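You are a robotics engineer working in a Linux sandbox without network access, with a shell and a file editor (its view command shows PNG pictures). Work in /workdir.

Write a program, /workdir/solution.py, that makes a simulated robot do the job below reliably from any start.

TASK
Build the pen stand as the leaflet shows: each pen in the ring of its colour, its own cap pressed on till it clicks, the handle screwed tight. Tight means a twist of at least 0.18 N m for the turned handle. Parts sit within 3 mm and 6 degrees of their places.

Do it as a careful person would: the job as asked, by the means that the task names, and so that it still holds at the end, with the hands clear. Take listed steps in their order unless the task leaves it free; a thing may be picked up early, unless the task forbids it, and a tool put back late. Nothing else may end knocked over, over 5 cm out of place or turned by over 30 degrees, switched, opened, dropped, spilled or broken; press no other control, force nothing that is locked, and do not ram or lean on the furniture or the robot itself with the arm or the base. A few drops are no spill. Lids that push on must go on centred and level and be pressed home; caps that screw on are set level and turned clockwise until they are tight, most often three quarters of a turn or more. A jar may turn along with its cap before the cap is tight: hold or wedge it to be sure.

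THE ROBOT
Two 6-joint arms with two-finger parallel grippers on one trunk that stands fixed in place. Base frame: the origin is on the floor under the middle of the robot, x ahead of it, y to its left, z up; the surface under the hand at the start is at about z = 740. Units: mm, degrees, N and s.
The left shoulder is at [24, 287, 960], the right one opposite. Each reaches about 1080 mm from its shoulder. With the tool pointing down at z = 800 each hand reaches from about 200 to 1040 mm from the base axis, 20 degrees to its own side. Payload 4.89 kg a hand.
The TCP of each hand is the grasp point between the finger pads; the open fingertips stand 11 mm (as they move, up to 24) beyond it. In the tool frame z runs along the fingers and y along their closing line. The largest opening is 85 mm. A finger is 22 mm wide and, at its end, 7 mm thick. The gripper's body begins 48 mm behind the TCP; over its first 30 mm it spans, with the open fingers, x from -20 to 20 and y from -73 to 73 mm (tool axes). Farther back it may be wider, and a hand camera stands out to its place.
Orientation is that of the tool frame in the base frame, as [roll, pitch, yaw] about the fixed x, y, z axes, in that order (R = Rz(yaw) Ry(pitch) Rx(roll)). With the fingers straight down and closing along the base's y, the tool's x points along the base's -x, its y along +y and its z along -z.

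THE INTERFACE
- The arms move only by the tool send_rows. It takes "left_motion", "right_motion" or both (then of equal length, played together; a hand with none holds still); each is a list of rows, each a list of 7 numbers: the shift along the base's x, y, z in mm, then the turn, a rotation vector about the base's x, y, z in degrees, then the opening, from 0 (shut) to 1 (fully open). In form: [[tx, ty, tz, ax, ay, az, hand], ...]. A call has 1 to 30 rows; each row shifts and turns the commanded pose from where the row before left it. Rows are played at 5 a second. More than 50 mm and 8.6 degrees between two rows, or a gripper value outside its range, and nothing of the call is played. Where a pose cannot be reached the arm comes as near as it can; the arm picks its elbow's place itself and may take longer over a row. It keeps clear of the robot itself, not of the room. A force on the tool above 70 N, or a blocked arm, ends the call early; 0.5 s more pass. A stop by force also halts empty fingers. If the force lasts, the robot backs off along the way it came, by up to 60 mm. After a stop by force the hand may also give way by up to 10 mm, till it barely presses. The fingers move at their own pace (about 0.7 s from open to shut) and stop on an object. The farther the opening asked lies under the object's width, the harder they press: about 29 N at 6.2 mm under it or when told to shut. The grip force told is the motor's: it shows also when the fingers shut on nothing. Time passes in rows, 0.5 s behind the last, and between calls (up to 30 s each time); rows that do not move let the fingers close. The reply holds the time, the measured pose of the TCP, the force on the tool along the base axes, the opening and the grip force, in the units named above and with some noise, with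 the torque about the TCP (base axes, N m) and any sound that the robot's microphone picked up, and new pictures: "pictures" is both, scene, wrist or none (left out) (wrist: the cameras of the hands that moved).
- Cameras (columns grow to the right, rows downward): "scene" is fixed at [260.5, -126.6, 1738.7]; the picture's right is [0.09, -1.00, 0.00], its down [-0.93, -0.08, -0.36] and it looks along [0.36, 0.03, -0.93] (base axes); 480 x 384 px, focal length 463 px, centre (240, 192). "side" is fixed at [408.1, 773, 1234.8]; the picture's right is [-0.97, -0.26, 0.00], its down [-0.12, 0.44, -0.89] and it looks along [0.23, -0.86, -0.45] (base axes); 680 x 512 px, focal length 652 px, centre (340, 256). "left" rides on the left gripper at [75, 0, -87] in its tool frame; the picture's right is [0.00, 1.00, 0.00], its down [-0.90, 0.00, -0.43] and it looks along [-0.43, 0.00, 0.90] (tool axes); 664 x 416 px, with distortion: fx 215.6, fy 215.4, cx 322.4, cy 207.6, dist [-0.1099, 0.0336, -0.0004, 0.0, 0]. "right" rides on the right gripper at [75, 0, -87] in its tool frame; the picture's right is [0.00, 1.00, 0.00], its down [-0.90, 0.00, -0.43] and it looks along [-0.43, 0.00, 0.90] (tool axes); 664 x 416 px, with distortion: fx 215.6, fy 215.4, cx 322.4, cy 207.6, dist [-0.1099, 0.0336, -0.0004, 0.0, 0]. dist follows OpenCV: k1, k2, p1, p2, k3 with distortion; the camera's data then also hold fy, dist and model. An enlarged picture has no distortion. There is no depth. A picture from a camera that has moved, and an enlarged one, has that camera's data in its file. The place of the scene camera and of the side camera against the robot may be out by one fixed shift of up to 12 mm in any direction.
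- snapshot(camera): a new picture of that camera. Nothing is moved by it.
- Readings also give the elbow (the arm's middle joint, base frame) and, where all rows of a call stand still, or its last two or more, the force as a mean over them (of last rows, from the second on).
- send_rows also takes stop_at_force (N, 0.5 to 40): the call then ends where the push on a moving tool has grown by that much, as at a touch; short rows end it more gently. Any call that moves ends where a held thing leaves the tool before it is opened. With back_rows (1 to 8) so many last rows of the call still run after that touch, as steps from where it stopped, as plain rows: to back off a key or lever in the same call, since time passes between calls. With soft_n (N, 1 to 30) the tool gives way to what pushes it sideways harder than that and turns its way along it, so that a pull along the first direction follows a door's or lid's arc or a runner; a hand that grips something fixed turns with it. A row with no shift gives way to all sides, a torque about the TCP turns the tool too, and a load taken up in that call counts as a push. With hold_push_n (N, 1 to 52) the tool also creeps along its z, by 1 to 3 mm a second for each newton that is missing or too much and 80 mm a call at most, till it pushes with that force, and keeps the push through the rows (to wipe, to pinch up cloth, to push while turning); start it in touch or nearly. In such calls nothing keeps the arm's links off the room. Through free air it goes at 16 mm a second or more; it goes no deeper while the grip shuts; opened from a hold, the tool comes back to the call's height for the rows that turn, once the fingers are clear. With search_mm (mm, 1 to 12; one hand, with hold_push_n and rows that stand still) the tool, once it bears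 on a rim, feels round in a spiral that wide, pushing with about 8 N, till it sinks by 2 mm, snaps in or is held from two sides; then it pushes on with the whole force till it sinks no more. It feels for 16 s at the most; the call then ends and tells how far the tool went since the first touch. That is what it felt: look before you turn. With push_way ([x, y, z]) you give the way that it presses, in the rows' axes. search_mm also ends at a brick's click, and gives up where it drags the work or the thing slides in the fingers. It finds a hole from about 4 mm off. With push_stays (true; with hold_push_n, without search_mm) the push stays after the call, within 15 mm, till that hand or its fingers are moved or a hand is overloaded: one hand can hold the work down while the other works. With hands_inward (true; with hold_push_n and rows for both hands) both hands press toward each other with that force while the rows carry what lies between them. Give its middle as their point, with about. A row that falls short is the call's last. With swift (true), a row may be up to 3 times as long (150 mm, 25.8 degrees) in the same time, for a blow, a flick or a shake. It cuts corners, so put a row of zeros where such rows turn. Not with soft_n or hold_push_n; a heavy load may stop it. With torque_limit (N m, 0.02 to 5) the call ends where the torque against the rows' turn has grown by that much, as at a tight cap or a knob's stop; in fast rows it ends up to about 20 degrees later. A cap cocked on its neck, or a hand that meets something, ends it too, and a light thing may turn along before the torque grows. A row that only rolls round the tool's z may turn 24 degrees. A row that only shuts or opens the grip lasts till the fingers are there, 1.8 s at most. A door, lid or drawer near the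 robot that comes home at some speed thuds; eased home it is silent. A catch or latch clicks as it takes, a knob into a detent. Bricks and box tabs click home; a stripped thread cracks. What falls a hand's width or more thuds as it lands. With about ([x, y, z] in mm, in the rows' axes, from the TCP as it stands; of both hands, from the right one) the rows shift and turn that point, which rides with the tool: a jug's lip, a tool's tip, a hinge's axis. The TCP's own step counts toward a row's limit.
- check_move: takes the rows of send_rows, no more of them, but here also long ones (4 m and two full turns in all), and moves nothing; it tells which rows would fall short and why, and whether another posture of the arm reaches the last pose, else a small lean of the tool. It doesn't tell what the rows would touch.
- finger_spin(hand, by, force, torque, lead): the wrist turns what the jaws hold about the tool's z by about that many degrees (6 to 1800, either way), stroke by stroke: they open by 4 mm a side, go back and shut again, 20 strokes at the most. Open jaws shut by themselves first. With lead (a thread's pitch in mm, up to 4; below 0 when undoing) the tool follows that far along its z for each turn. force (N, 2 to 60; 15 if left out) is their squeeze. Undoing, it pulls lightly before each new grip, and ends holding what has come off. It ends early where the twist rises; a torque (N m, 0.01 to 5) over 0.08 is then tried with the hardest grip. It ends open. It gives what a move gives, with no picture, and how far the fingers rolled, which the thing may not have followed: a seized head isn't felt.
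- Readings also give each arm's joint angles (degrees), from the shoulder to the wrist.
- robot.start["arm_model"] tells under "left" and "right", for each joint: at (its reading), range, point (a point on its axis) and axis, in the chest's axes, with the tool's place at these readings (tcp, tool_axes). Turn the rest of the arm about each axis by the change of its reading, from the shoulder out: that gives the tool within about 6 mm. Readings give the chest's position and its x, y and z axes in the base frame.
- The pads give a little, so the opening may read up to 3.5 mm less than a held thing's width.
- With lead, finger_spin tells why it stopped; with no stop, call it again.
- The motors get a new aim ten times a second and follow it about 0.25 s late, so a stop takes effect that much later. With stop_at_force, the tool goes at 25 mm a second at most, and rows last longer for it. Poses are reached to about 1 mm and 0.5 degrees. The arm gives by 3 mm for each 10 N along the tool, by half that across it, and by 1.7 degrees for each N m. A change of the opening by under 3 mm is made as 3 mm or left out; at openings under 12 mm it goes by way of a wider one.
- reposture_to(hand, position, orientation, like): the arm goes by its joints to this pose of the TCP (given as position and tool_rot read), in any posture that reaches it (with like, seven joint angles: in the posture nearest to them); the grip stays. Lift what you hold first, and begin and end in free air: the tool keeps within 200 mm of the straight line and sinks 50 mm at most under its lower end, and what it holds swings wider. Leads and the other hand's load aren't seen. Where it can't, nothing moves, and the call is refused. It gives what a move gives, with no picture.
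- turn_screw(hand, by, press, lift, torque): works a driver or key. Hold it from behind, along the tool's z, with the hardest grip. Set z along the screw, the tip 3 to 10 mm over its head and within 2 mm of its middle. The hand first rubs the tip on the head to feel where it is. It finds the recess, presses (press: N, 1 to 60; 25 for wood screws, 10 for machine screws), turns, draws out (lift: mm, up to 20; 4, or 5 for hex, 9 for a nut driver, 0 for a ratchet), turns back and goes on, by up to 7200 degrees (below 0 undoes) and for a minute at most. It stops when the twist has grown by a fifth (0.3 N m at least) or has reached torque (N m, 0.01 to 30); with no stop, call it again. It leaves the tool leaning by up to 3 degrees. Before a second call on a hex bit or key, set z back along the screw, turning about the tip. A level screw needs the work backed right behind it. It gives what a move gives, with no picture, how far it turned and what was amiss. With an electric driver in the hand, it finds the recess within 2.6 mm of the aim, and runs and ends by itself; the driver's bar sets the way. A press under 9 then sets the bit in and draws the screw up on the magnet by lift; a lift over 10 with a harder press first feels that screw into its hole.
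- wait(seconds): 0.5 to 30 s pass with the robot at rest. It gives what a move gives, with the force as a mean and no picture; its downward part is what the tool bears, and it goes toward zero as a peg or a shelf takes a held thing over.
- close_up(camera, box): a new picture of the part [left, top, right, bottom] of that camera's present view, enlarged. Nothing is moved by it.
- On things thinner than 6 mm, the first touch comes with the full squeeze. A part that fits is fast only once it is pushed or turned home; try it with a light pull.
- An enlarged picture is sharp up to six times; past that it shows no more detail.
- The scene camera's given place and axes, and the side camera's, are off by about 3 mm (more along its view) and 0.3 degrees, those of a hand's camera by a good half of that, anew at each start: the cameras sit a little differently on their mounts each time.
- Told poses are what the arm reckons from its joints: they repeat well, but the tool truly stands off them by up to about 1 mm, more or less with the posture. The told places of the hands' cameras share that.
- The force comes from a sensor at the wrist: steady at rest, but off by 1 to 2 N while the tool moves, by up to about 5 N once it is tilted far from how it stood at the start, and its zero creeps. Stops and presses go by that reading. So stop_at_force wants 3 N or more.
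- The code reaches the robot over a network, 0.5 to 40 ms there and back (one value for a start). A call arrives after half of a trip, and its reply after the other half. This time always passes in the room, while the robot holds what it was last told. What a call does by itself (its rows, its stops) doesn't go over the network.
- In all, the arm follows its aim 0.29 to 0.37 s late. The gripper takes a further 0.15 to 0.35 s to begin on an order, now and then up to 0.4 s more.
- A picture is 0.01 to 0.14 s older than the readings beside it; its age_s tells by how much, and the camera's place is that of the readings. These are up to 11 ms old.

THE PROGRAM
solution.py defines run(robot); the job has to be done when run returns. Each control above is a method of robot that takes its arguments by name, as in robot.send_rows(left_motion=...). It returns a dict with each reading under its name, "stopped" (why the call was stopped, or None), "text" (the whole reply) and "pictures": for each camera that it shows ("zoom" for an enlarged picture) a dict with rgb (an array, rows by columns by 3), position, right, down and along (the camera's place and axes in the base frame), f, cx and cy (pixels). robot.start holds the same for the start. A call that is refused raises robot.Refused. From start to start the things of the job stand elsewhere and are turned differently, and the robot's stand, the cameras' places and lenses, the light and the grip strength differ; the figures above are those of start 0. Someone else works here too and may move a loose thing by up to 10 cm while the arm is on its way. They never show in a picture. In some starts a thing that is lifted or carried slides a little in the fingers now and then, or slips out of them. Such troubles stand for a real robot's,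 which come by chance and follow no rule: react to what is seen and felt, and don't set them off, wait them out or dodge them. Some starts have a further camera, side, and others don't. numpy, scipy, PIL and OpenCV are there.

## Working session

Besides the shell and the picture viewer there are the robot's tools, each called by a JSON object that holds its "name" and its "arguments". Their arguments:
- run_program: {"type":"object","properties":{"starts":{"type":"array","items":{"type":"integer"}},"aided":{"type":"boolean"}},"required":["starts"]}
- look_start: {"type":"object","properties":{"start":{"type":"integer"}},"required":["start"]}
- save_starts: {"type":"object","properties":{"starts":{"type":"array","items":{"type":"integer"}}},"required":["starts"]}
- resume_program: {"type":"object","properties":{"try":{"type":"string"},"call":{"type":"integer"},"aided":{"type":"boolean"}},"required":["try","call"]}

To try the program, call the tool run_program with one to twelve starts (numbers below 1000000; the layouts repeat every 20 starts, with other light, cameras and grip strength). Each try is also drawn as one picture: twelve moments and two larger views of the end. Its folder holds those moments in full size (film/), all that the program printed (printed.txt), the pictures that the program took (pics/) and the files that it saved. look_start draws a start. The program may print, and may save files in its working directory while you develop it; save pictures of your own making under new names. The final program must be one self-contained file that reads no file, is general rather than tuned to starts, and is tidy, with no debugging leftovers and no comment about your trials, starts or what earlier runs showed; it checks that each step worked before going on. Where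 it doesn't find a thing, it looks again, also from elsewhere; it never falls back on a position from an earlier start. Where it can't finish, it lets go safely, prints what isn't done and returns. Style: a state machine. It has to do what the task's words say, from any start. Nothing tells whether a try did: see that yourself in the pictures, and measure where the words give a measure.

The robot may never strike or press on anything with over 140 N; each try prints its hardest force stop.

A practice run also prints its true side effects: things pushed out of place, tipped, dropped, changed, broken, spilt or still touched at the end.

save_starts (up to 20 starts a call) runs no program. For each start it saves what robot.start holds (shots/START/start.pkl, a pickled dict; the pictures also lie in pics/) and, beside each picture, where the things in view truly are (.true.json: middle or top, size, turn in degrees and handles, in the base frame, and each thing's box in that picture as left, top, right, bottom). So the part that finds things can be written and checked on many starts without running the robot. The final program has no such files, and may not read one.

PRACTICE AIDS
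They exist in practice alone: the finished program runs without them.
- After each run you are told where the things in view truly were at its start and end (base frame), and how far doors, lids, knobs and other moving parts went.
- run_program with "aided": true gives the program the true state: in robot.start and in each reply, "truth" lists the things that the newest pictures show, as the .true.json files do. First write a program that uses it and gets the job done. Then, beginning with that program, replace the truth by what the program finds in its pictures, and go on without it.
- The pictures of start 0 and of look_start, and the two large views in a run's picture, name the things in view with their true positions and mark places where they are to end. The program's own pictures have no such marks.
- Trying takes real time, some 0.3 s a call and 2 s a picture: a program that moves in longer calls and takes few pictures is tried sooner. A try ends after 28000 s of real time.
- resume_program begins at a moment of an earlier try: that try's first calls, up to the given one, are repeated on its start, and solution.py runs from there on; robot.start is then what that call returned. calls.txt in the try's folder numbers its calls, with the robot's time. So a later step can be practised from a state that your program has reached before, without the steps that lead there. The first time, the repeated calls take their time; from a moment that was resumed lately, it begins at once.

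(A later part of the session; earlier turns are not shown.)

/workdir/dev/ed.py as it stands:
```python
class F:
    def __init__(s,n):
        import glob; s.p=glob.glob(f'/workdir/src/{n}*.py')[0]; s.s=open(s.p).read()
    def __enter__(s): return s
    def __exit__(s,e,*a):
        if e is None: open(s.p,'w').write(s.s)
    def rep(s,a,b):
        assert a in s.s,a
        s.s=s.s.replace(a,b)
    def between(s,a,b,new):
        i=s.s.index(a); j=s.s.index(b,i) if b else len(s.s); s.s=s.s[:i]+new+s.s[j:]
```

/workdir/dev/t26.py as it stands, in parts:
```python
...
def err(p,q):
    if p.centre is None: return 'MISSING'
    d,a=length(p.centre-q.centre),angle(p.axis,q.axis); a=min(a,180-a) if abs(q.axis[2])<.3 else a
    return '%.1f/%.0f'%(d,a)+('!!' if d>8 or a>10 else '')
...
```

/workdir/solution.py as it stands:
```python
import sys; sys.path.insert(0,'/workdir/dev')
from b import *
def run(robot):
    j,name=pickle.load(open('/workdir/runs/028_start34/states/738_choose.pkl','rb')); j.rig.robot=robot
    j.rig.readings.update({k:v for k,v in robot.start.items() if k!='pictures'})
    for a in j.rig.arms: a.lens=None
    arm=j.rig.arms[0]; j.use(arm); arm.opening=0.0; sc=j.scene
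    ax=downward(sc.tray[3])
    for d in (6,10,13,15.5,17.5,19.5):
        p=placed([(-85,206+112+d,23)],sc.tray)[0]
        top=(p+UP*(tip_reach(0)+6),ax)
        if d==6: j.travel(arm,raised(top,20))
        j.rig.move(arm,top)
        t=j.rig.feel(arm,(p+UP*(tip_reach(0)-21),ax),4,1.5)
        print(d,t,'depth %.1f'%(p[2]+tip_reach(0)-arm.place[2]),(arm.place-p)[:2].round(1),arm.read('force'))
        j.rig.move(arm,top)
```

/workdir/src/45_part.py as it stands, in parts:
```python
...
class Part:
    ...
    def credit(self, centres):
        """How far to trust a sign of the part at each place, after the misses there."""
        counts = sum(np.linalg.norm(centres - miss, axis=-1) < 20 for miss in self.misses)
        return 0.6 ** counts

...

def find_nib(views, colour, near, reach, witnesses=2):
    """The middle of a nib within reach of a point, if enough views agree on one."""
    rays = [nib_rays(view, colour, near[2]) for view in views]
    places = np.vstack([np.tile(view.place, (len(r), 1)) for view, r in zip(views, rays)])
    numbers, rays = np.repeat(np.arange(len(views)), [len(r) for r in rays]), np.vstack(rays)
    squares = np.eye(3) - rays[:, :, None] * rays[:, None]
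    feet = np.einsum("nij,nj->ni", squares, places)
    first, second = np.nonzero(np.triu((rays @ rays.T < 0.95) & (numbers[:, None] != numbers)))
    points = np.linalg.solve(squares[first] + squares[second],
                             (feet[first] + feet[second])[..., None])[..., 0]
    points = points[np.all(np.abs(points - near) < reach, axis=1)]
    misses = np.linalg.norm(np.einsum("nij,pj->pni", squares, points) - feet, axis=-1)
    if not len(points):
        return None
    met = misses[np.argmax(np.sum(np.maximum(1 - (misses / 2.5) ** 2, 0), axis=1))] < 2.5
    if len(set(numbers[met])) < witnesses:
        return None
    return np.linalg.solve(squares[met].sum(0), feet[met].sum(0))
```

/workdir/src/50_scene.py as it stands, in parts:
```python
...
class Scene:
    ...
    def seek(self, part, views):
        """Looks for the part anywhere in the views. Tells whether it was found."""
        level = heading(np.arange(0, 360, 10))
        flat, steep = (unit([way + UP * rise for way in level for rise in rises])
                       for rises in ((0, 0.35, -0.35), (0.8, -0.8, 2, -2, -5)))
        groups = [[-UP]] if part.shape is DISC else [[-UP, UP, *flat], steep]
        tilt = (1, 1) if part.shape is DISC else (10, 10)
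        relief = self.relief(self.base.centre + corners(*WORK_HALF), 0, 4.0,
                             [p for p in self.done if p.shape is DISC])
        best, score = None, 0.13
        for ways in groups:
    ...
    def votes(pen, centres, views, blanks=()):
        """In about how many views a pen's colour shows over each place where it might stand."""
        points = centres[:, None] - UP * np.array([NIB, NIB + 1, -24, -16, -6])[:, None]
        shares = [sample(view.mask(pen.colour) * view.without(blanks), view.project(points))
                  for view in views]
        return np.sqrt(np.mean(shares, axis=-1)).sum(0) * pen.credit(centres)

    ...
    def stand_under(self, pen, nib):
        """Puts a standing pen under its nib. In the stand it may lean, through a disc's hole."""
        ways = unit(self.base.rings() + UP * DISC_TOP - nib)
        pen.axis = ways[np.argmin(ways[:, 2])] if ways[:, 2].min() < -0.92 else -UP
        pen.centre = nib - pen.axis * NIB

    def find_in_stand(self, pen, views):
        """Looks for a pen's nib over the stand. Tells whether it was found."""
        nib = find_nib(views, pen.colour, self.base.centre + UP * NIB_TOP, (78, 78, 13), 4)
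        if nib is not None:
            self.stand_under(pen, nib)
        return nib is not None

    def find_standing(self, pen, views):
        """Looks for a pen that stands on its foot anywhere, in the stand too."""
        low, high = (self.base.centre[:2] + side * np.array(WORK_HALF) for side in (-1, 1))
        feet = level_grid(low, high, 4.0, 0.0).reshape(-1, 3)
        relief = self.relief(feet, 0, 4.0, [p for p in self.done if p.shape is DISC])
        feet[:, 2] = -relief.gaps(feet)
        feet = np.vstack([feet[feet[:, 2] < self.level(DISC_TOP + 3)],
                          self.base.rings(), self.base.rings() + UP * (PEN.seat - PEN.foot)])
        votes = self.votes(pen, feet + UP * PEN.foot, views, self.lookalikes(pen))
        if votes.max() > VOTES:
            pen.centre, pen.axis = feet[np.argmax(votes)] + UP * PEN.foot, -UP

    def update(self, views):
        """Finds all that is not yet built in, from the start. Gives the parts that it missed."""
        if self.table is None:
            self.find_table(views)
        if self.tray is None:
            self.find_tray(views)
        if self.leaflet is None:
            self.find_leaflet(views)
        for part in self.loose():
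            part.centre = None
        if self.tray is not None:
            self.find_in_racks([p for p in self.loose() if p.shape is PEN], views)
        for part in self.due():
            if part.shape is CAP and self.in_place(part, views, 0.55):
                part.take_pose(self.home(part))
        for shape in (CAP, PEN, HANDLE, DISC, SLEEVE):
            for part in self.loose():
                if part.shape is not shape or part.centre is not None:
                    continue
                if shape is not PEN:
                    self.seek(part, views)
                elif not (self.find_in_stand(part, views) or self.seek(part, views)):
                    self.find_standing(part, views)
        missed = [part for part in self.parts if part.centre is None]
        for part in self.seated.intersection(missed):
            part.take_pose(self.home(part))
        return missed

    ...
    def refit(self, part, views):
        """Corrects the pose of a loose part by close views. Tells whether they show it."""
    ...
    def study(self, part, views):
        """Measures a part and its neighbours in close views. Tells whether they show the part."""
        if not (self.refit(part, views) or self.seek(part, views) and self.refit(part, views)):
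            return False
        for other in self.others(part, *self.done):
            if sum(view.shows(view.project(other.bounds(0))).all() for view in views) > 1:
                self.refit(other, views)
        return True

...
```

```bash
cd /workdir/dev; cat > e1.py <<'E'
from ed import F
with F(45) as f:
    f.rep('''def find_nib(views, colour, near, reach, witnesses=2):
    """The middle of a nib within reach of a point, if enough views agree on one."""''',
'''def find_nib(views, colour, near, reach):
    """The middle of a nib within reach of a point, if enough views agree on one."""''')
    f.rep("len(set(numbers[met])) < witnesses:","len(set(numbers[met])) < (2 if len(views) < 5 else 3):")
with F(50) as f:
    f.rep('''(78, 78, 13), 4)
        if nib is not None:
            self.stand_under(pen, nib)
        return nib is not None
''','''(78, 78, 13))
        if nib is None or pen.credit(nib + UP * NIB) < 0.5:
            return False
        self.stand_under(pen, nib)
        return True
''')
    f.rep('''            pen.centre, pen.axis = feet[np.argmax(votes)] + UP * PEN.foot, -UP
''','''            pen.centre, pen.axis = feet[np.argmax(votes)] + UP * PEN.foot, -UP
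        return votes.max() > VOTES

    def find(self, part, views):
        """Looks for the part anywhere in the views. Tells whether it was found."""
        ways = [self.seek]
        if part.shape is PEN:
            ways = [self.find_in_stand, self.seek, self.find_standing]
        return any(way(part, views) for way in ways)
''')
    f.rep('''        """Looks for the part anywhere in the views. Tells whether it was found."""
        level = ''','''        """Looks for the part's outline, turned any way. Tells whether it was found."""
        level = ''')
    f.between('''                if part.shape is not shape or part.centre is not None:''','''        missed = [part for''','''                if part.shape is shape and part.centre is None:
                    self.find(part, views)
''')
    f.rep("self.refit(part, views) or self.seek(part, views) and","self.refit(part, views) or self.find(part, views) and")
E
python e1.py; python chk.py; sed -i 's/a=min(a,180-a) if abs(q.axis\[2\])<.3 else a/a=min(a,180-a) if abs(q.axis[2])<.3 else min(a,angle(p.axis,q.axis*[-1,-1,1]))/' t26.py; (python t26.py si '027*' > /tmp/a.txt 2>&1 & python t26.py si '028*' > /tmp/b.txt 2>&1; wait); cat /tmp/a.txt /tmp/b.txt | cut -c1-200 | grep -E '!!|MISS|False|Error|\| [a-z]'; cat /tmp/a.txt /tmp/b.txt | wc -l
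```

```text
undefined set()
unused set()
unknown attrs set()
long [] lines 2466
027_start26 inspect 391 red (z-27,a90) 35.0/1!! -> 2:True,True 1.4/0
027_start27 inspect 343 green (z-16,a90) 52.0/84!! -> 2:True,True 0.9/0
027_start27 inspect 474 green (z-16,a90) 53.1/84!! -> 2:True,True 1.4/0
027_start27 inspect 642 purple (z-16,a90) 32.9/1!! -> 2:True,True 1.0/0
027_start28 inspect 344 green (z60,a9) 57.8/91!! -> 2:False,False 1.4/6 3:True,True 2.0/7
027_start28 inspect 416 green (z60,a9) 11.7/9!! -> 2:True,True 2.5/7
027_start28 inspect 450 green (z60,a9) 11.6/9!! -> 2:True,True 2.0/6
027_start28 inspect 504 green (z60,a9) 36.9/9!! -> 2:False,False 36.9/9!! 3:False,False 36.9/9!! 4:False,False 36.9/9!!
027_start28 inspect 557 green (z60,a9) 11.7/9!! -> 2:True,True 2.2/6
028_start30 survey 245 green(z60,a11) 0.8/14!! | 10s
028_start30 survey 302 green(z60,a11) 0.6/14!! blue(z60,a16) 0.9/2 | 12s
028_start30 survey 343 green(z59,a14) 2.0/17!! blue(z61,a13) 3.3/6 purple(z59,a16) 1.5/6 | 14s
028_start30 survey 415 blue(z60,a16) 20.4/42!! purple(z60,a8) 1.3/3 | 10s
028_start30 inspect 385 green (z60,a10) 5.6/15!! -> 2:True,True 1.8/12!!
028_start30 inspect 437 blue (z60,a16) 20.4/42!! -> 2:True,True 1.0/3
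028_start30 inspect 490 blue (z60,a16) 12.5/16!! -> 2:True,True 1.6/3
028_start30 inspect 523 blue (z60,a16) 12.2/16!! -> 2:True,True 0.9/3
028_start30 inspect 569 blue (z60,a16) 38.6/16!! -> 2:True,True 0.6/3
028_start32 inspect 494 orange (z49,a0) 1.3/0 -> 2:False,False 1.9/1 3:True,True 0.9/1
028_start36 survey 127 red(z37,a0) 8.4/0!! | 9s
67
```

```bash
cd /workdir; cp dev/stub.py solution.py; cat solution.py
```

```text
import sys; sys.path.insert(0,'/workdir/dev')
from run import go
def run(robot): go(robot)
```

{"name": "run_program", "arguments": {"starts": [40,42,43,44,58,50], "aided": true}}

```text
start 40: the program ran to its end; ended at 1111 s after 566 calls; force stops 0; side effects: none; picture: runs/030_start40/film.png
truly, at the start (base frame, mm): wooden sleeve middle [686.0, 106.0, 771.0], turned 100.0 degrees; clear guide disc middle [756.0, 290.0, 761.0], turned 4.0 degrees; red paint pen middle [595.0, 139.0, 812.0], turned -90.0 degrees; orange paint pen middle [775.0, 115.0, 812.0], turned -90.0 degrees; yellow paint pen middle [595.0, 280.0, 812.0], turned -90.0 degrees; green paint pen middle [720.0, 115.0, 812.0], turned -90.0 degrees; blue paint pen middle [595.0, 186.0, 812.0], turned -90.0 degrees; purple paint pen middle [595.0, 92.0, 812.0], turned -90.0 degrees; pink paint pen middle [595.0, 233.0, 812.0], turned -90.0 degrees; red pen cap middle [741.0, -145.0, 759.0], turned 22.0 degrees; orange pen cap middle [487.0, -151.0, 748.0], turned 157.0 degrees; yellow pen cap middle [638.0, -141.0, 759.0], turned 27.0 degrees; green pen cap middle [587.0, -398.0, 748.0], turned -38.0 degrees; blue pen cap middle [636.0, -301.0, 759.0], turned -117.0 degrees; purple pen cap middle [688.0, -295.0, 759.0], turned -103.0 degrees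; pink pen cap middle [775.0, -326.0, 759.0], turned -38.0 degrees
truly, at the end (base frame, mm): wooden sleeve middle [650.0, -19.0, 795.0], turned 108.0 degrees; clear guide disc middle [649.0, -19.0, 825.0], turned 11.0 degrees; red paint pen middle [600.0, -19.0, 824.0], turned -31.0 degrees; orange paint pen middle [617.0, -57.0, 824.0], turned -172.0 degrees; yellow paint pen middle [660.0, -69.0, 824.0], turned -51.0 degrees; green paint pen middle [695.0, -42.0, 824.0], turned -82.0 degrees; blue paint pen middle [695.0, 1.0, 824.0], turned 26.0 degrees; purple paint pen middle [662.0, 29.0, 824.0], turned -142.0 degrees; pink paint pen middle [619.0, 20.0, 824.0], turned -62.0 degrees; red pen cap middle [600.0, -19.0, 872.0], turned 178.0 degrees; orange pen cap middle [617.0, -57.0, 872.0], turned 134.0 degrees; yellow pen cap middle [660.0, -69.0, 872.0], turned 178.0 degrees; green pen cap middle [695.0, -42.0, 872.0], turned 178.0 degrees; blue pen cap middle [695.0, 1.0, 872.0], turned 139.0 degrees; purple pen cap middle [662.0, 29.0, 872.0], turned 71.0 degrees; pink pen cap middle [619.0, 20.0, 872.0], turned -169.0 degrees
the sleeve is in its place
the disc is in its place
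the red pen is in its place
the orange pen is in its place
the yellow pen is in its place
the green pen is in its place
the blue pen is in its place
the purple pen is in its place
the pink pen is in its place
the red cap is in its place
the orange cap is in its place
the yellow cap is in its place
the green cap is in its place
the blue cap is in its place
hand_over: the right arm was stopped: stopped in row 6 (right hand): the held thing left the tool; the commanded pose is now the measured one
the purple cap is in its place
the pink cap is in its place
the handle is in its place
the pen stand is built

start 42: the program ran to its end; ended at 1114 s after 556 calls; force stops 0; side effects: none; picture: runs/030_start42/film.png
truly, at the start (base frame, mm): wooden sleeve middle [630.0, -171.0, 771.0], turned 160.0 degrees; clear guide disc middle [706.0, 272.0, 761.0], turned -3.0 degrees; red paint pen middle [545.0, 189.0, 812.0], turned -90.0 degrees; orange paint pen middle [725.0, 165.0, 812.0], turned -90.0 degrees; yellow paint pen middle [545.0, 330.0, 812.0], turned -90.0 degrees; green paint pen middle [670.0, 165.0, 812.0], turned -90.0 degrees; blue paint pen middle [545.0, 236.0, 812.0], turned -90.0 degrees; purple paint pen middle [545.0, 142.0, 812.0], turned -90.0 degrees; pink paint pen middle [545.0, 283.0, 812.0], turned -90.0 degrees; red pen cap middle [749.0, -229.0, 759.0], turned 30.0 degrees; orange pen cap middle [531.0, -116.0, 759.0], turned 38.0 degrees; yellow pen cap middle [472.0, -210.0, 748.0], turned 9.0 degrees; green pen cap middle [564.0, -268.0, 759.0], turned -45.0 degrees; blue pen cap middle [593.0, -84.0, 759.0], turned -40.0 degrees; purple pen cap middle [649.0, -307.0, 759.0], turned 122.0 degrees; pink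 pen cap middle [683.0, -112.0, 759.0], turned 136.0 degrees
truly, at the end (base frame, mm): wooden sleeve middle [599.0, 31.0, 795.0], turned 162.0 degrees; clear guide disc middle [599.0, 30.0, 825.0], turned 14.0 degrees; red paint pen middle [549.0, 29.0, 824.0], turned -28.0 degrees; orange paint pen middle [569.0, -10.0, 824.0], turned -168.0 degrees; yellow paint pen middle [613.0, -18.0, 824.0], turned -48.0 degrees; green paint pen middle [646.0, 10.0, 824.0], turned -78.0 degrees; blue paint pen middle [644.0, 54.0, 824.0], turned 32.0 degrees; purple paint pen middle [610.0, 79.0, 824.0], turned -138.0 degrees; pink paint pen middle [568.0, 69.0, 824.0], turned -58.0 degrees; red pen cap middle [549.0, 29.0, 872.0], turned -178.0 degrees; orange pen cap middle [569.0, -10.0, 872.0], turned 162.0 degrees; yellow pen cap middle [613.0, -18.0, 872.0], turned 3.0 degrees; green pen cap middle [646.0, 10.0, 872.0], turned 180.0 degrees; blue pen cap middle [644.0, 54.0, 872.0], turned 141.0 degrees; purple pen cap middle [610.0, 79.0, 872.0], turned -179.0 degrees; pink pen cap middle [567.0, 69.0, 872.0], turned -167.0 degrees
the sleeve is in its place
the disc is in its place
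the red pen is in its place
the orange pen is in its place
the yellow pen is in its place
the green pen is in its place
the blue pen is in its place
the purple pen is in its place
the pink pen is in its place
the red cap is in its place
the orange cap is in its place
the yellow cap is in its place
the green cap is in its place
the blue cap is in its place
the purple cap is in its place
the pink cap is in its place
the handle is in its place
the pen stand is built

start 43: the program ran to its end; ended at 1213 s after 620 calls; force stops 0; side effects: none; picture: runs/030_start43/film.png
truly, at the start (base frame, mm): wooden sleeve middle [655.0, -177.0, 771.0], turned -119.0 degrees; clear guide disc middle [652.0, 374.0, 761.0], turned 160.0 degrees; red paint pen middle [495.0, 239.0, 812.0], turned -90.0 degrees; orange paint pen middle [675.0, 215.0, 812.0], turned -90.0 degrees; yellow paint pen middle [495.0, 380.0, 812.0], turned -90.0 degrees; green paint pen middle [620.0, 215.0, 812.0], turned -90.0 degrees; blue paint pen middle [495.0, 286.0, 812.0], turned -90.0 degrees; purple paint pen middle [495.0, 192.0, 812.0], turned -90.0 degrees; pink paint pen middle [495.0, 333.0, 812.0], turned -90.0 degrees; red pen cap middle [445.0, -145.0, 756.0], turned -100.0 degrees; orange pen cap middle [568.0, -248.0, 759.0], turned -168.0 degrees; yellow pen cap middle [700.0, -183.0, 759.0], turned -96.0 degrees; green pen cap middle [439.0, -249.0, 755.0], turned 81.0 degrees; blue pen cap middle [728.0, -159.0, 748.0], turned 4.0 degrees; purple pen cap middle [662.0, -107.0, 759.0], turned 12.0 degrees; pink pen cap middle [477.0, -59.0, 759.0], turned 161.0 degrees
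truly, at the end (base frame, mm): wooden sleeve middle [550.0, 80.0, 795.0], turned -119.0 degrees; clear guide disc middle [550.0, 80.0, 825.0], turned 166.0 degrees; red paint pen middle [500.0, 80.0, 824.0], turned -31.0 degrees; orange paint pen middle [519.0, 41.0, 824.0], turned -171.0 degrees; yellow paint pen middle [561.0, 30.0, 824.0], turned -51.0 degrees; green paint pen middle [595.0, 57.0, 824.0], turned -81.0 degrees; blue paint pen middle [595.0, 100.0, 824.0], turned 29.0 degrees; purple paint pen middle [562.0, 128.0, 824.0], turned -141.0 degrees; pink paint pen middle [519.0, 119.0, 824.0], turned -61.0 degrees; red pen cap middle [500.0, 80.0, 872.0], turned 175.0 degrees; orange pen cap middle [519.0, 41.0, 872.0], turned 169.0 degrees; yellow pen cap middle [561.0, 30.0, 872.0], turned 179.0 degrees; green pen cap middle [595.0, 57.0, 872.0], turned -178.0 degrees; blue pen cap middle [595.0, 100.0, 872.0], turned -111.0 degrees; purple pen cap middle [562.0, 128.0, 872.0], turned 179.0 degrees; pink pen cap middle [519.0, 119.0, 872.0], turned -171.0 degrees
the sleeve is in its place
the disc is in its place
the red pen is in its place
the orange pen is in its place
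the yellow pen is in its place
the green pen is in its place
the blue pen is in its place
the purple pen is in its place
the pink pen is in its place
the red cap is in its place
the orange cap is in its place
the yellow cap is in its place
the green cap is in its place
the blue cap is in its place
inspect: the purple cap is not where it was seen
the pink cap is in its place
the purple cap is in its place
the handle is in its place
the pen stand is built

start 44: the program ran to its end; ended at 1069 s after 545 calls; force stops 0; side effects: none; picture: runs/030_start44/film.png
truly, at the start (base frame, mm): wooden sleeve middle [659.0, 89.0, 771.0], turned 85.0 degrees; clear guide disc middle [665.0, 379.0, 761.0], turned 1.0 degrees; red paint pen middle [495.0, 239.0, 812.0], turned -90.0 degrees; orange paint pen middle [675.0, 215.0, 812.0], turned -90.0 degrees; yellow paint pen middle [495.0, 380.0, 812.0], turned -90.0 degrees; green paint pen middle [620.0, 215.0, 812.0], turned -90.0 degrees; blue paint pen middle [495.0, 286.0, 812.0], turned -90.0 degrees; purple paint pen middle [495.0, 192.0, 812.0], turned -90.0 degrees; pink paint pen middle [495.0, 333.0, 812.0], turned -90.0 degrees; red pen cap middle [465.0, -184.0, 759.0], turned -160.0 degrees; orange pen cap middle [674.0, -240.0, 759.0], turned 12.0 degrees; yellow pen cap middle [611.0, -32.0, 759.0], turned 9.0 degrees; green pen cap middle [465.0, -270.0, 756.0], turned -158.0 degrees; blue pen cap middle [637.0, -227.0, 759.0], turned -14.0 degrees; purple pen cap middle [658.0, -77.0, 759.0], turned -30.0 degrees; pink pen cap middle [435.0, -146.0, 748.0], turned 175.0 degrees
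truly, at the end (base frame, mm): wooden sleeve middle [550.0, 81.0, 795.0], turned 83.0 degrees; clear guide disc middle [550.0, 80.0, 825.0], turned 12.0 degrees; red paint pen middle [500.0, 81.0, 824.0], turned -30.0 degrees; orange paint pen middle [519.0, 41.0, 824.0], turned -170.0 degrees; yellow paint pen middle [561.0, 32.0, 824.0], turned -50.0 degrees; green paint pen middle [595.0, 59.0, 824.0], turned -81.0 degrees; blue paint pen middle [594.0, 102.0, 824.0], turned 29.0 degrees; purple paint pen middle [562.0, 129.0, 824.0], turned -141.0 degrees; pink paint pen middle [519.0, 120.0, 824.0], turned -61.0 degrees; red pen cap middle [500.0, 81.0, 872.0], turned -179.0 degrees; orange pen cap middle [519.0, 41.0, 872.0], turned -174.0 degrees; yellow pen cap middle [561.0, 32.0, 872.0], turned 178.0 degrees; green pen cap middle [595.0, 59.0, 872.0], turned 168.0 degrees; blue pen cap middle [594.0, 102.0, 872.0], turned 139.0 degrees; purple pen cap middle [562.0, 129.0, 872.0], turned -179.0 degrees; pink pen cap middle [519.0, 120.0, 872.0], turned 120.0 degrees
the sleeve is in its place
the disc is in its place
the red pen is in its place
the orange pen is in its place
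the yellow pen is in its place
the green pen is in its place
the blue pen is in its place
the purple pen is in its place
the pink pen is in its place
the red cap is in its place
the orange cap is in its place
the yellow cap is in its place
the green cap is in its place
the blue cap is in its place
the purple cap is in its place
the pink cap is in its place
the handle is in its place
the pen stand is built

start 58: the program ran to its end; ended at 1188 s after 599 calls; force stops 0; side effects: none; picture: runs/030_start58/film.png
truly, at the start (base frame, mm): wooden sleeve middle [481.0, -260.0, 751.0], turned 85.0 degrees; clear guide disc middle [658.0, 295.0, 761.0], turned -60.0 degrees; red paint pen middle [545.0, 139.0, 812.0], turned -90.0 degrees; orange paint pen middle [725.0, 115.0, 812.0], turned -90.0 degrees; yellow paint pen middle [545.0, 280.0, 812.0], turned -90.0 degrees; green paint pen middle [670.0, 115.0, 812.0], turned -90.0 degrees; blue paint pen middle [545.0, 186.0, 812.0], turned -90.0 degrees; purple paint pen middle [545.0, 92.0, 812.0], turned -90.0 degrees; pink paint pen middle [545.0, 233.0, 812.0], turned -90.0 degrees; red pen cap middle [580.0, 102.0, 759.0], turned -6.0 degrees; orange pen cap middle [691.0, -352.0, 759.0], turned -66.0 degrees; yellow pen cap middle [779.0, -289.0, 748.0], turned -173.0 degrees; green pen cap middle [477.0, -346.0, 748.0], turned 168.0 degrees; blue pen cap middle [684.0, -255.0, 759.0], turned -90.0 degrees; purple pen cap middle [602.0, -301.0, 759.0], turned -85.0 degrees; pink pen cap middle [492.0, 120.0, 755.0], turned 112.0 degrees
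truly, at the end (base frame, mm): wooden sleeve middle [600.0, -20.0, 795.0], turned 107.0 degrees; clear guide disc middle [600.0, -19.0, 825.0], turned -39.0 degrees; red paint pen middle [550.0, -18.0, 824.0], turned -31.0 degrees; orange paint pen middle [568.0, -57.0, 824.0], turned -161.0 degrees; yellow paint pen middle [611.0, -68.0, 824.0], turned -51.0 degrees; green paint pen middle [645.0, -41.0, 824.0], turned -80.0 degrees; blue paint pen middle [645.0, 3.0, 824.0], turned 30.0 degrees; purple paint pen middle [612.0, 30.0, 824.0], turned -141.0 degrees; pink paint pen middle [570.0, 20.0, 824.0], turned -60.0 degrees; red pen cap middle [550.0, -18.0, 872.0], turned 0.0 degrees; orange pen cap middle [568.0, -57.0, 872.0], turned 168.0 degrees; yellow pen cap middle [611.0, -68.0, 872.0], turned 34.0 degrees; green pen cap middle [645.0, -41.0, 872.0], turned -46.0 degrees; blue pen cap middle [645.0, 3.0, 872.0], turned 139.0 degrees; purple pen cap middle [612.0, 30.0, 872.0], turned 180.0 degrees; pink pen cap middle [570.0, 20.0, 872.0], turned -1.0 degrees
the sleeve is in its place
the disc is in its place
the red pen is in its place
the orange pen is in its place
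the yellow pen is in its place
the green pen is in its place
the blue pen is in its place
the purple pen is in its place
the pink pen is in its place
the red cap is in its place
the orange cap is in its place
the yellow cap is in its place
the green cap is in its place
the blue cap is in its place
the purple cap is in its place
the pink cap is in its place
the handle is in its place
the pen stand is built

start 50: the program ran to its end; ended at 1245 s after 585 calls; force stops 0; side effects: none; picture: runs/030_start50/film.png
truly, at the start (base frame, mm): wooden sleeve middle [740.0, -241.0, 771.0], turned 52.0 degrees; clear guide disc middle [749.0, 393.0, 761.0], turned -30.0 degrees; red paint pen middle [595.0, 239.0, 812.0], turned -90.0 degrees; orange paint pen middle [775.0, 215.0, 812.0], turned -90.0 degrees; yellow paint pen middle [595.0, 380.0, 812.0], turned -90.0 degrees; green paint pen middle [720.0, 215.0, 812.0], turned -90.0 degrees; blue paint pen middle [595.0, 286.0, 812.0], turned -90.0 degrees; purple paint pen middle [595.0, 192.0, 812.0], turned -90.0 degrees; pink paint pen middle [595.0, 333.0, 812.0], turned -90.0 degrees; red pen cap middle [608.0, -178.0, 759.0], turned 85.0 degrees; orange pen cap middle [710.0, -142.0, 759.0], turned -102.0 degrees; yellow pen cap middle [530.0, -199.0, 748.0], turned 11.0 degrees; green pen cap middle [537.0, -299.0, 748.0], turned -126.0 degrees; blue pen cap middle [800.0, -159.0, 759.0], turned -129.0 degrees; purple pen cap middle [621.0, -42.0, 759.0], turned 72.0 degrees; pink pen cap middle [728.0, 249.0, 759.0], turned -109.0 degrees
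truly, at the end (base frame, mm): wooden sleeve middle [650.0, 80.0, 795.0], turned 53.0 degrees; clear guide disc middle [650.0, 80.0, 825.0], turned -37.0 degrees; red paint pen middle [600.0, 78.0, 824.0], turned -29.0 degrees; orange paint pen middle [619.0, 40.0, 824.0], turned -169.0 degrees; yellow paint pen middle [662.0, 31.0, 824.0], turned -49.0 degrees; green paint pen middle [695.0, 59.0, 824.0], turned -79.0 degrees; blue paint pen middle [694.0, 103.0, 824.0], turned 31.0 degrees; purple paint pen middle [659.0, 128.0, 824.0], turned -139.0 degrees; pink paint pen middle [618.0, 118.0, 824.0], turned -59.0 degrees; red pen cap middle [600.0, 78.0, 872.0], turned -179.0 degrees; orange pen cap middle [619.0, 40.0, 872.0], turned 172.0 degrees; yellow pen cap middle [662.0, 31.0, 872.0], turned 1.0 degrees; green pen cap middle [695.0, 59.0, 872.0], turned 74.0 degrees; blue pen cap middle [694.0, 103.0, 872.0], turned 141.0 degrees; purple pen cap middle [659.0, 128.0, 872.0], turned 170.0 degrees; pink pen cap middle [618.0, 118.0, 872.0], turned 12.0 degrees
the sleeve is in its place
the disc is in its place
the red pen is in its place
the orange pen is in its place
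the yellow pen is in its place
the green pen is in its place
the blue pen is in its place
the purple pen is in its place
the pink pen is in its place
the red cap is in its place
the orange cap is in its place
the yellow cap is in its place
the green cap is in its place
the blue cap is in its place
the purple cap is in its place
the pink cap is in its place
the handle is in its place
the pen stand is built
```

```bash
cd /workdir; python dev/odd.py '030*' | cut -c1-190 | head -70
```

```text
== 030_start40
insert orange pen #130 | feel 11.7 0.0
hand_over purple cap #433 | TROUBLE the right arm was stopped: stopped in row 6 (right hand): the held thing left the tool; the commanded pose is now the measured one
insert handle #548 | feel 4.5
== 030_start42
pick orange cap #318 | shift [1.1,-1.0,0.0] cost 8.9 open 22.2 tilt 0
insert handle #538 | feel 5.2
== 030_start43
inspect red cap #273 | study False 2 err [-0.1,0.1,1.7] 178deg  hollow [-9.0,-9.0]
inspect green cap #377 | study False 2 err [0.1,-0.2,0.1] 1deg  hollow [-9.0,-9.0]
insert green cap #400 | load True q0.53 d [-0.6,-0.5,0.7] 1deg before err [0.1,0.2,0.4] 0deg after err [0.7,-0.3,-0.3] 0deg
insert blue cap #435 | load True q0.54 d [-0.5,0.8,-0.8] 1deg before err [0.1,-0.3,-0.6] 0deg after err [0.6,0.5,0.1] 1deg
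inspect purple cap #448 | study False 2 err [76.3,-29.2,0.7] 17deg  hollow [-9.0,-9.0]
   .. | study False 3 err [76.3,-29.2,0.7] 17deg  hollow [-9.0,-9.0]
   .. | study False 4 err [76.3,-29.2,0.7] 17deg  hollow [-9.0,-9.0]
   .. | TROUBLE the purple cap is not where it was seen
insert purple cap #567 | load True q0.54 d [-0.3,0.6,-0.5] 0deg before err [0.1,0.7,-0.5] 1deg after err [0.4,1.3,-0.0] 1deg
pick handle #584 | shift [-0.2,-2.1,0.0] cost 0.4 open 27.8 tilt 0
insert handle #602 | feel 4.8
== 030_start44
insert orange pen #145 | feel 53.2 -0.2
pick orange cap #300 | shift [0.4,-1.1,0.0] cost 9.5 open 22.2 tilt 16
insert handle #527 | feel 4.5
== 030_start50
pick yellow cap SHIFT #82 | shift None cost 2.0 open 52.4 tilt 0
inspect yellow cap SHIFT #84 | study False 2 err [-1.0,-0.8,0.1] 0deg  hollow [-9.0,-9.0]
   .. | study False 3 err [-0.8,-1.3,0.1] 180deg  hollow [-9.0,2.3]
pick pink cap SHIFT #235 | shift [-0.8,0.2,0.0] cost 5.4 open 54.6 tilt 0
pick purple cap #484 | shift [1.1,-0.2,0.0] cost 7.4 open 29.2 tilt 8
insert handle #567 | feel 5.1
== 030_start58
survey #29 | update missing | sleeve:err [0.8,-0.3,5.0] 8deg
pick handle SHIFT #85 | shift [-0.0,-0.1,0.0] cost 7.0 open 27.8 tilt 11
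pick red cap SHIFT #102 | shift [-0.1,-0.9,0.0] cost 9.2 open 54.6 tilt 15
insert orange pen #202 | feel 14.0 2.3
pick green cap #426 | shift [0.2,0.5,0.0] cost 7.4 open 25.2 tilt 8
inspect pink cap #525 | study False 2 err [-0.4,-0.9,1.1] 177deg  hollow [-9.0,-9.0]
insert handle #581 | feel 4.7
```

View /workdir/runs/030_start43/film.png

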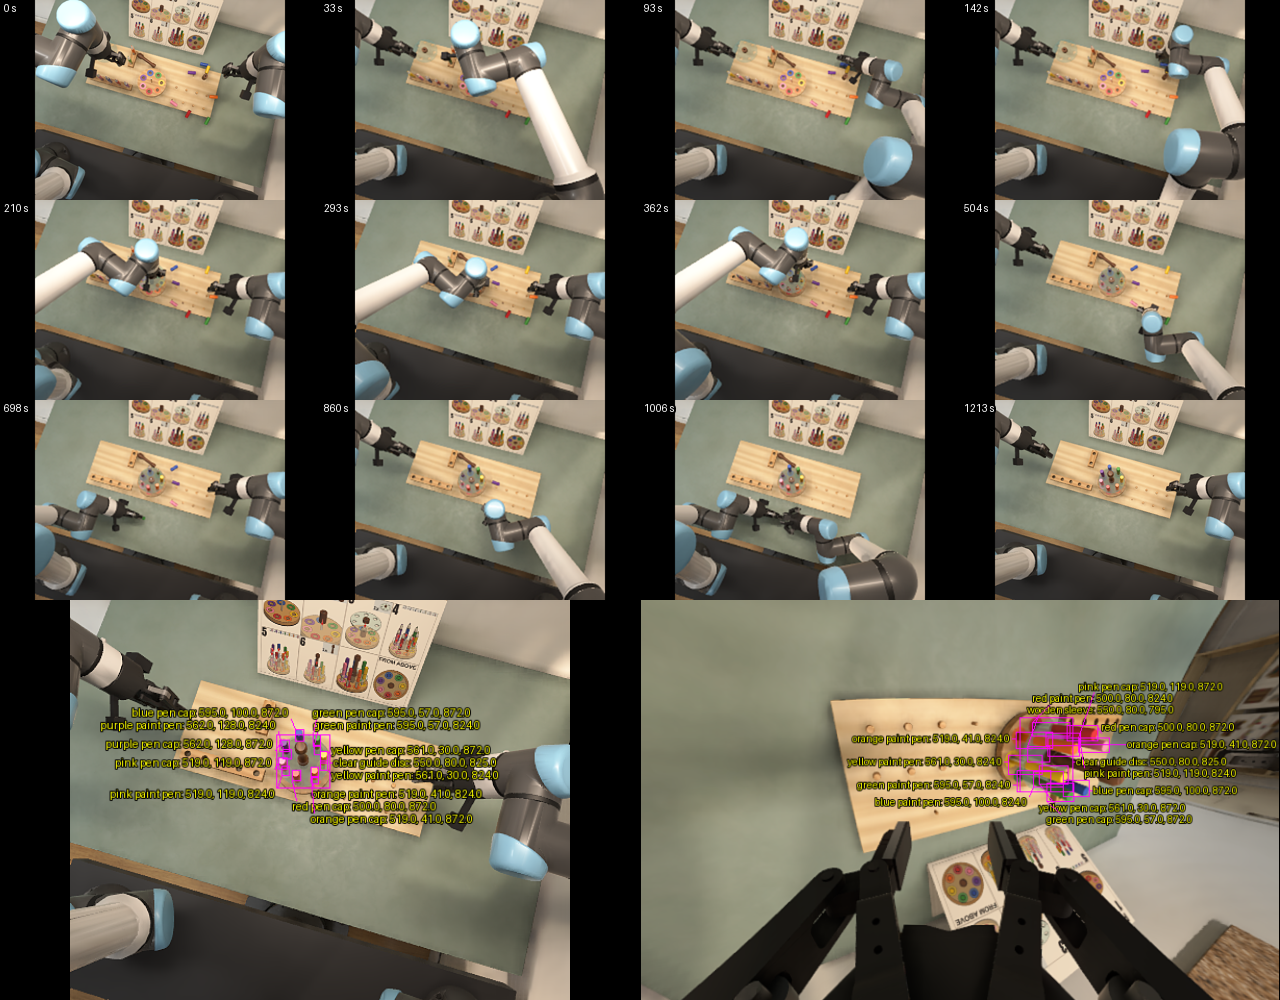

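```bash
cd /workdir; cat src/*.py > solution.py; python -c "import solution; print('ok')"; rm -rf __pycache__; cp solution.py dev/v031.py
```

```text
ok
```

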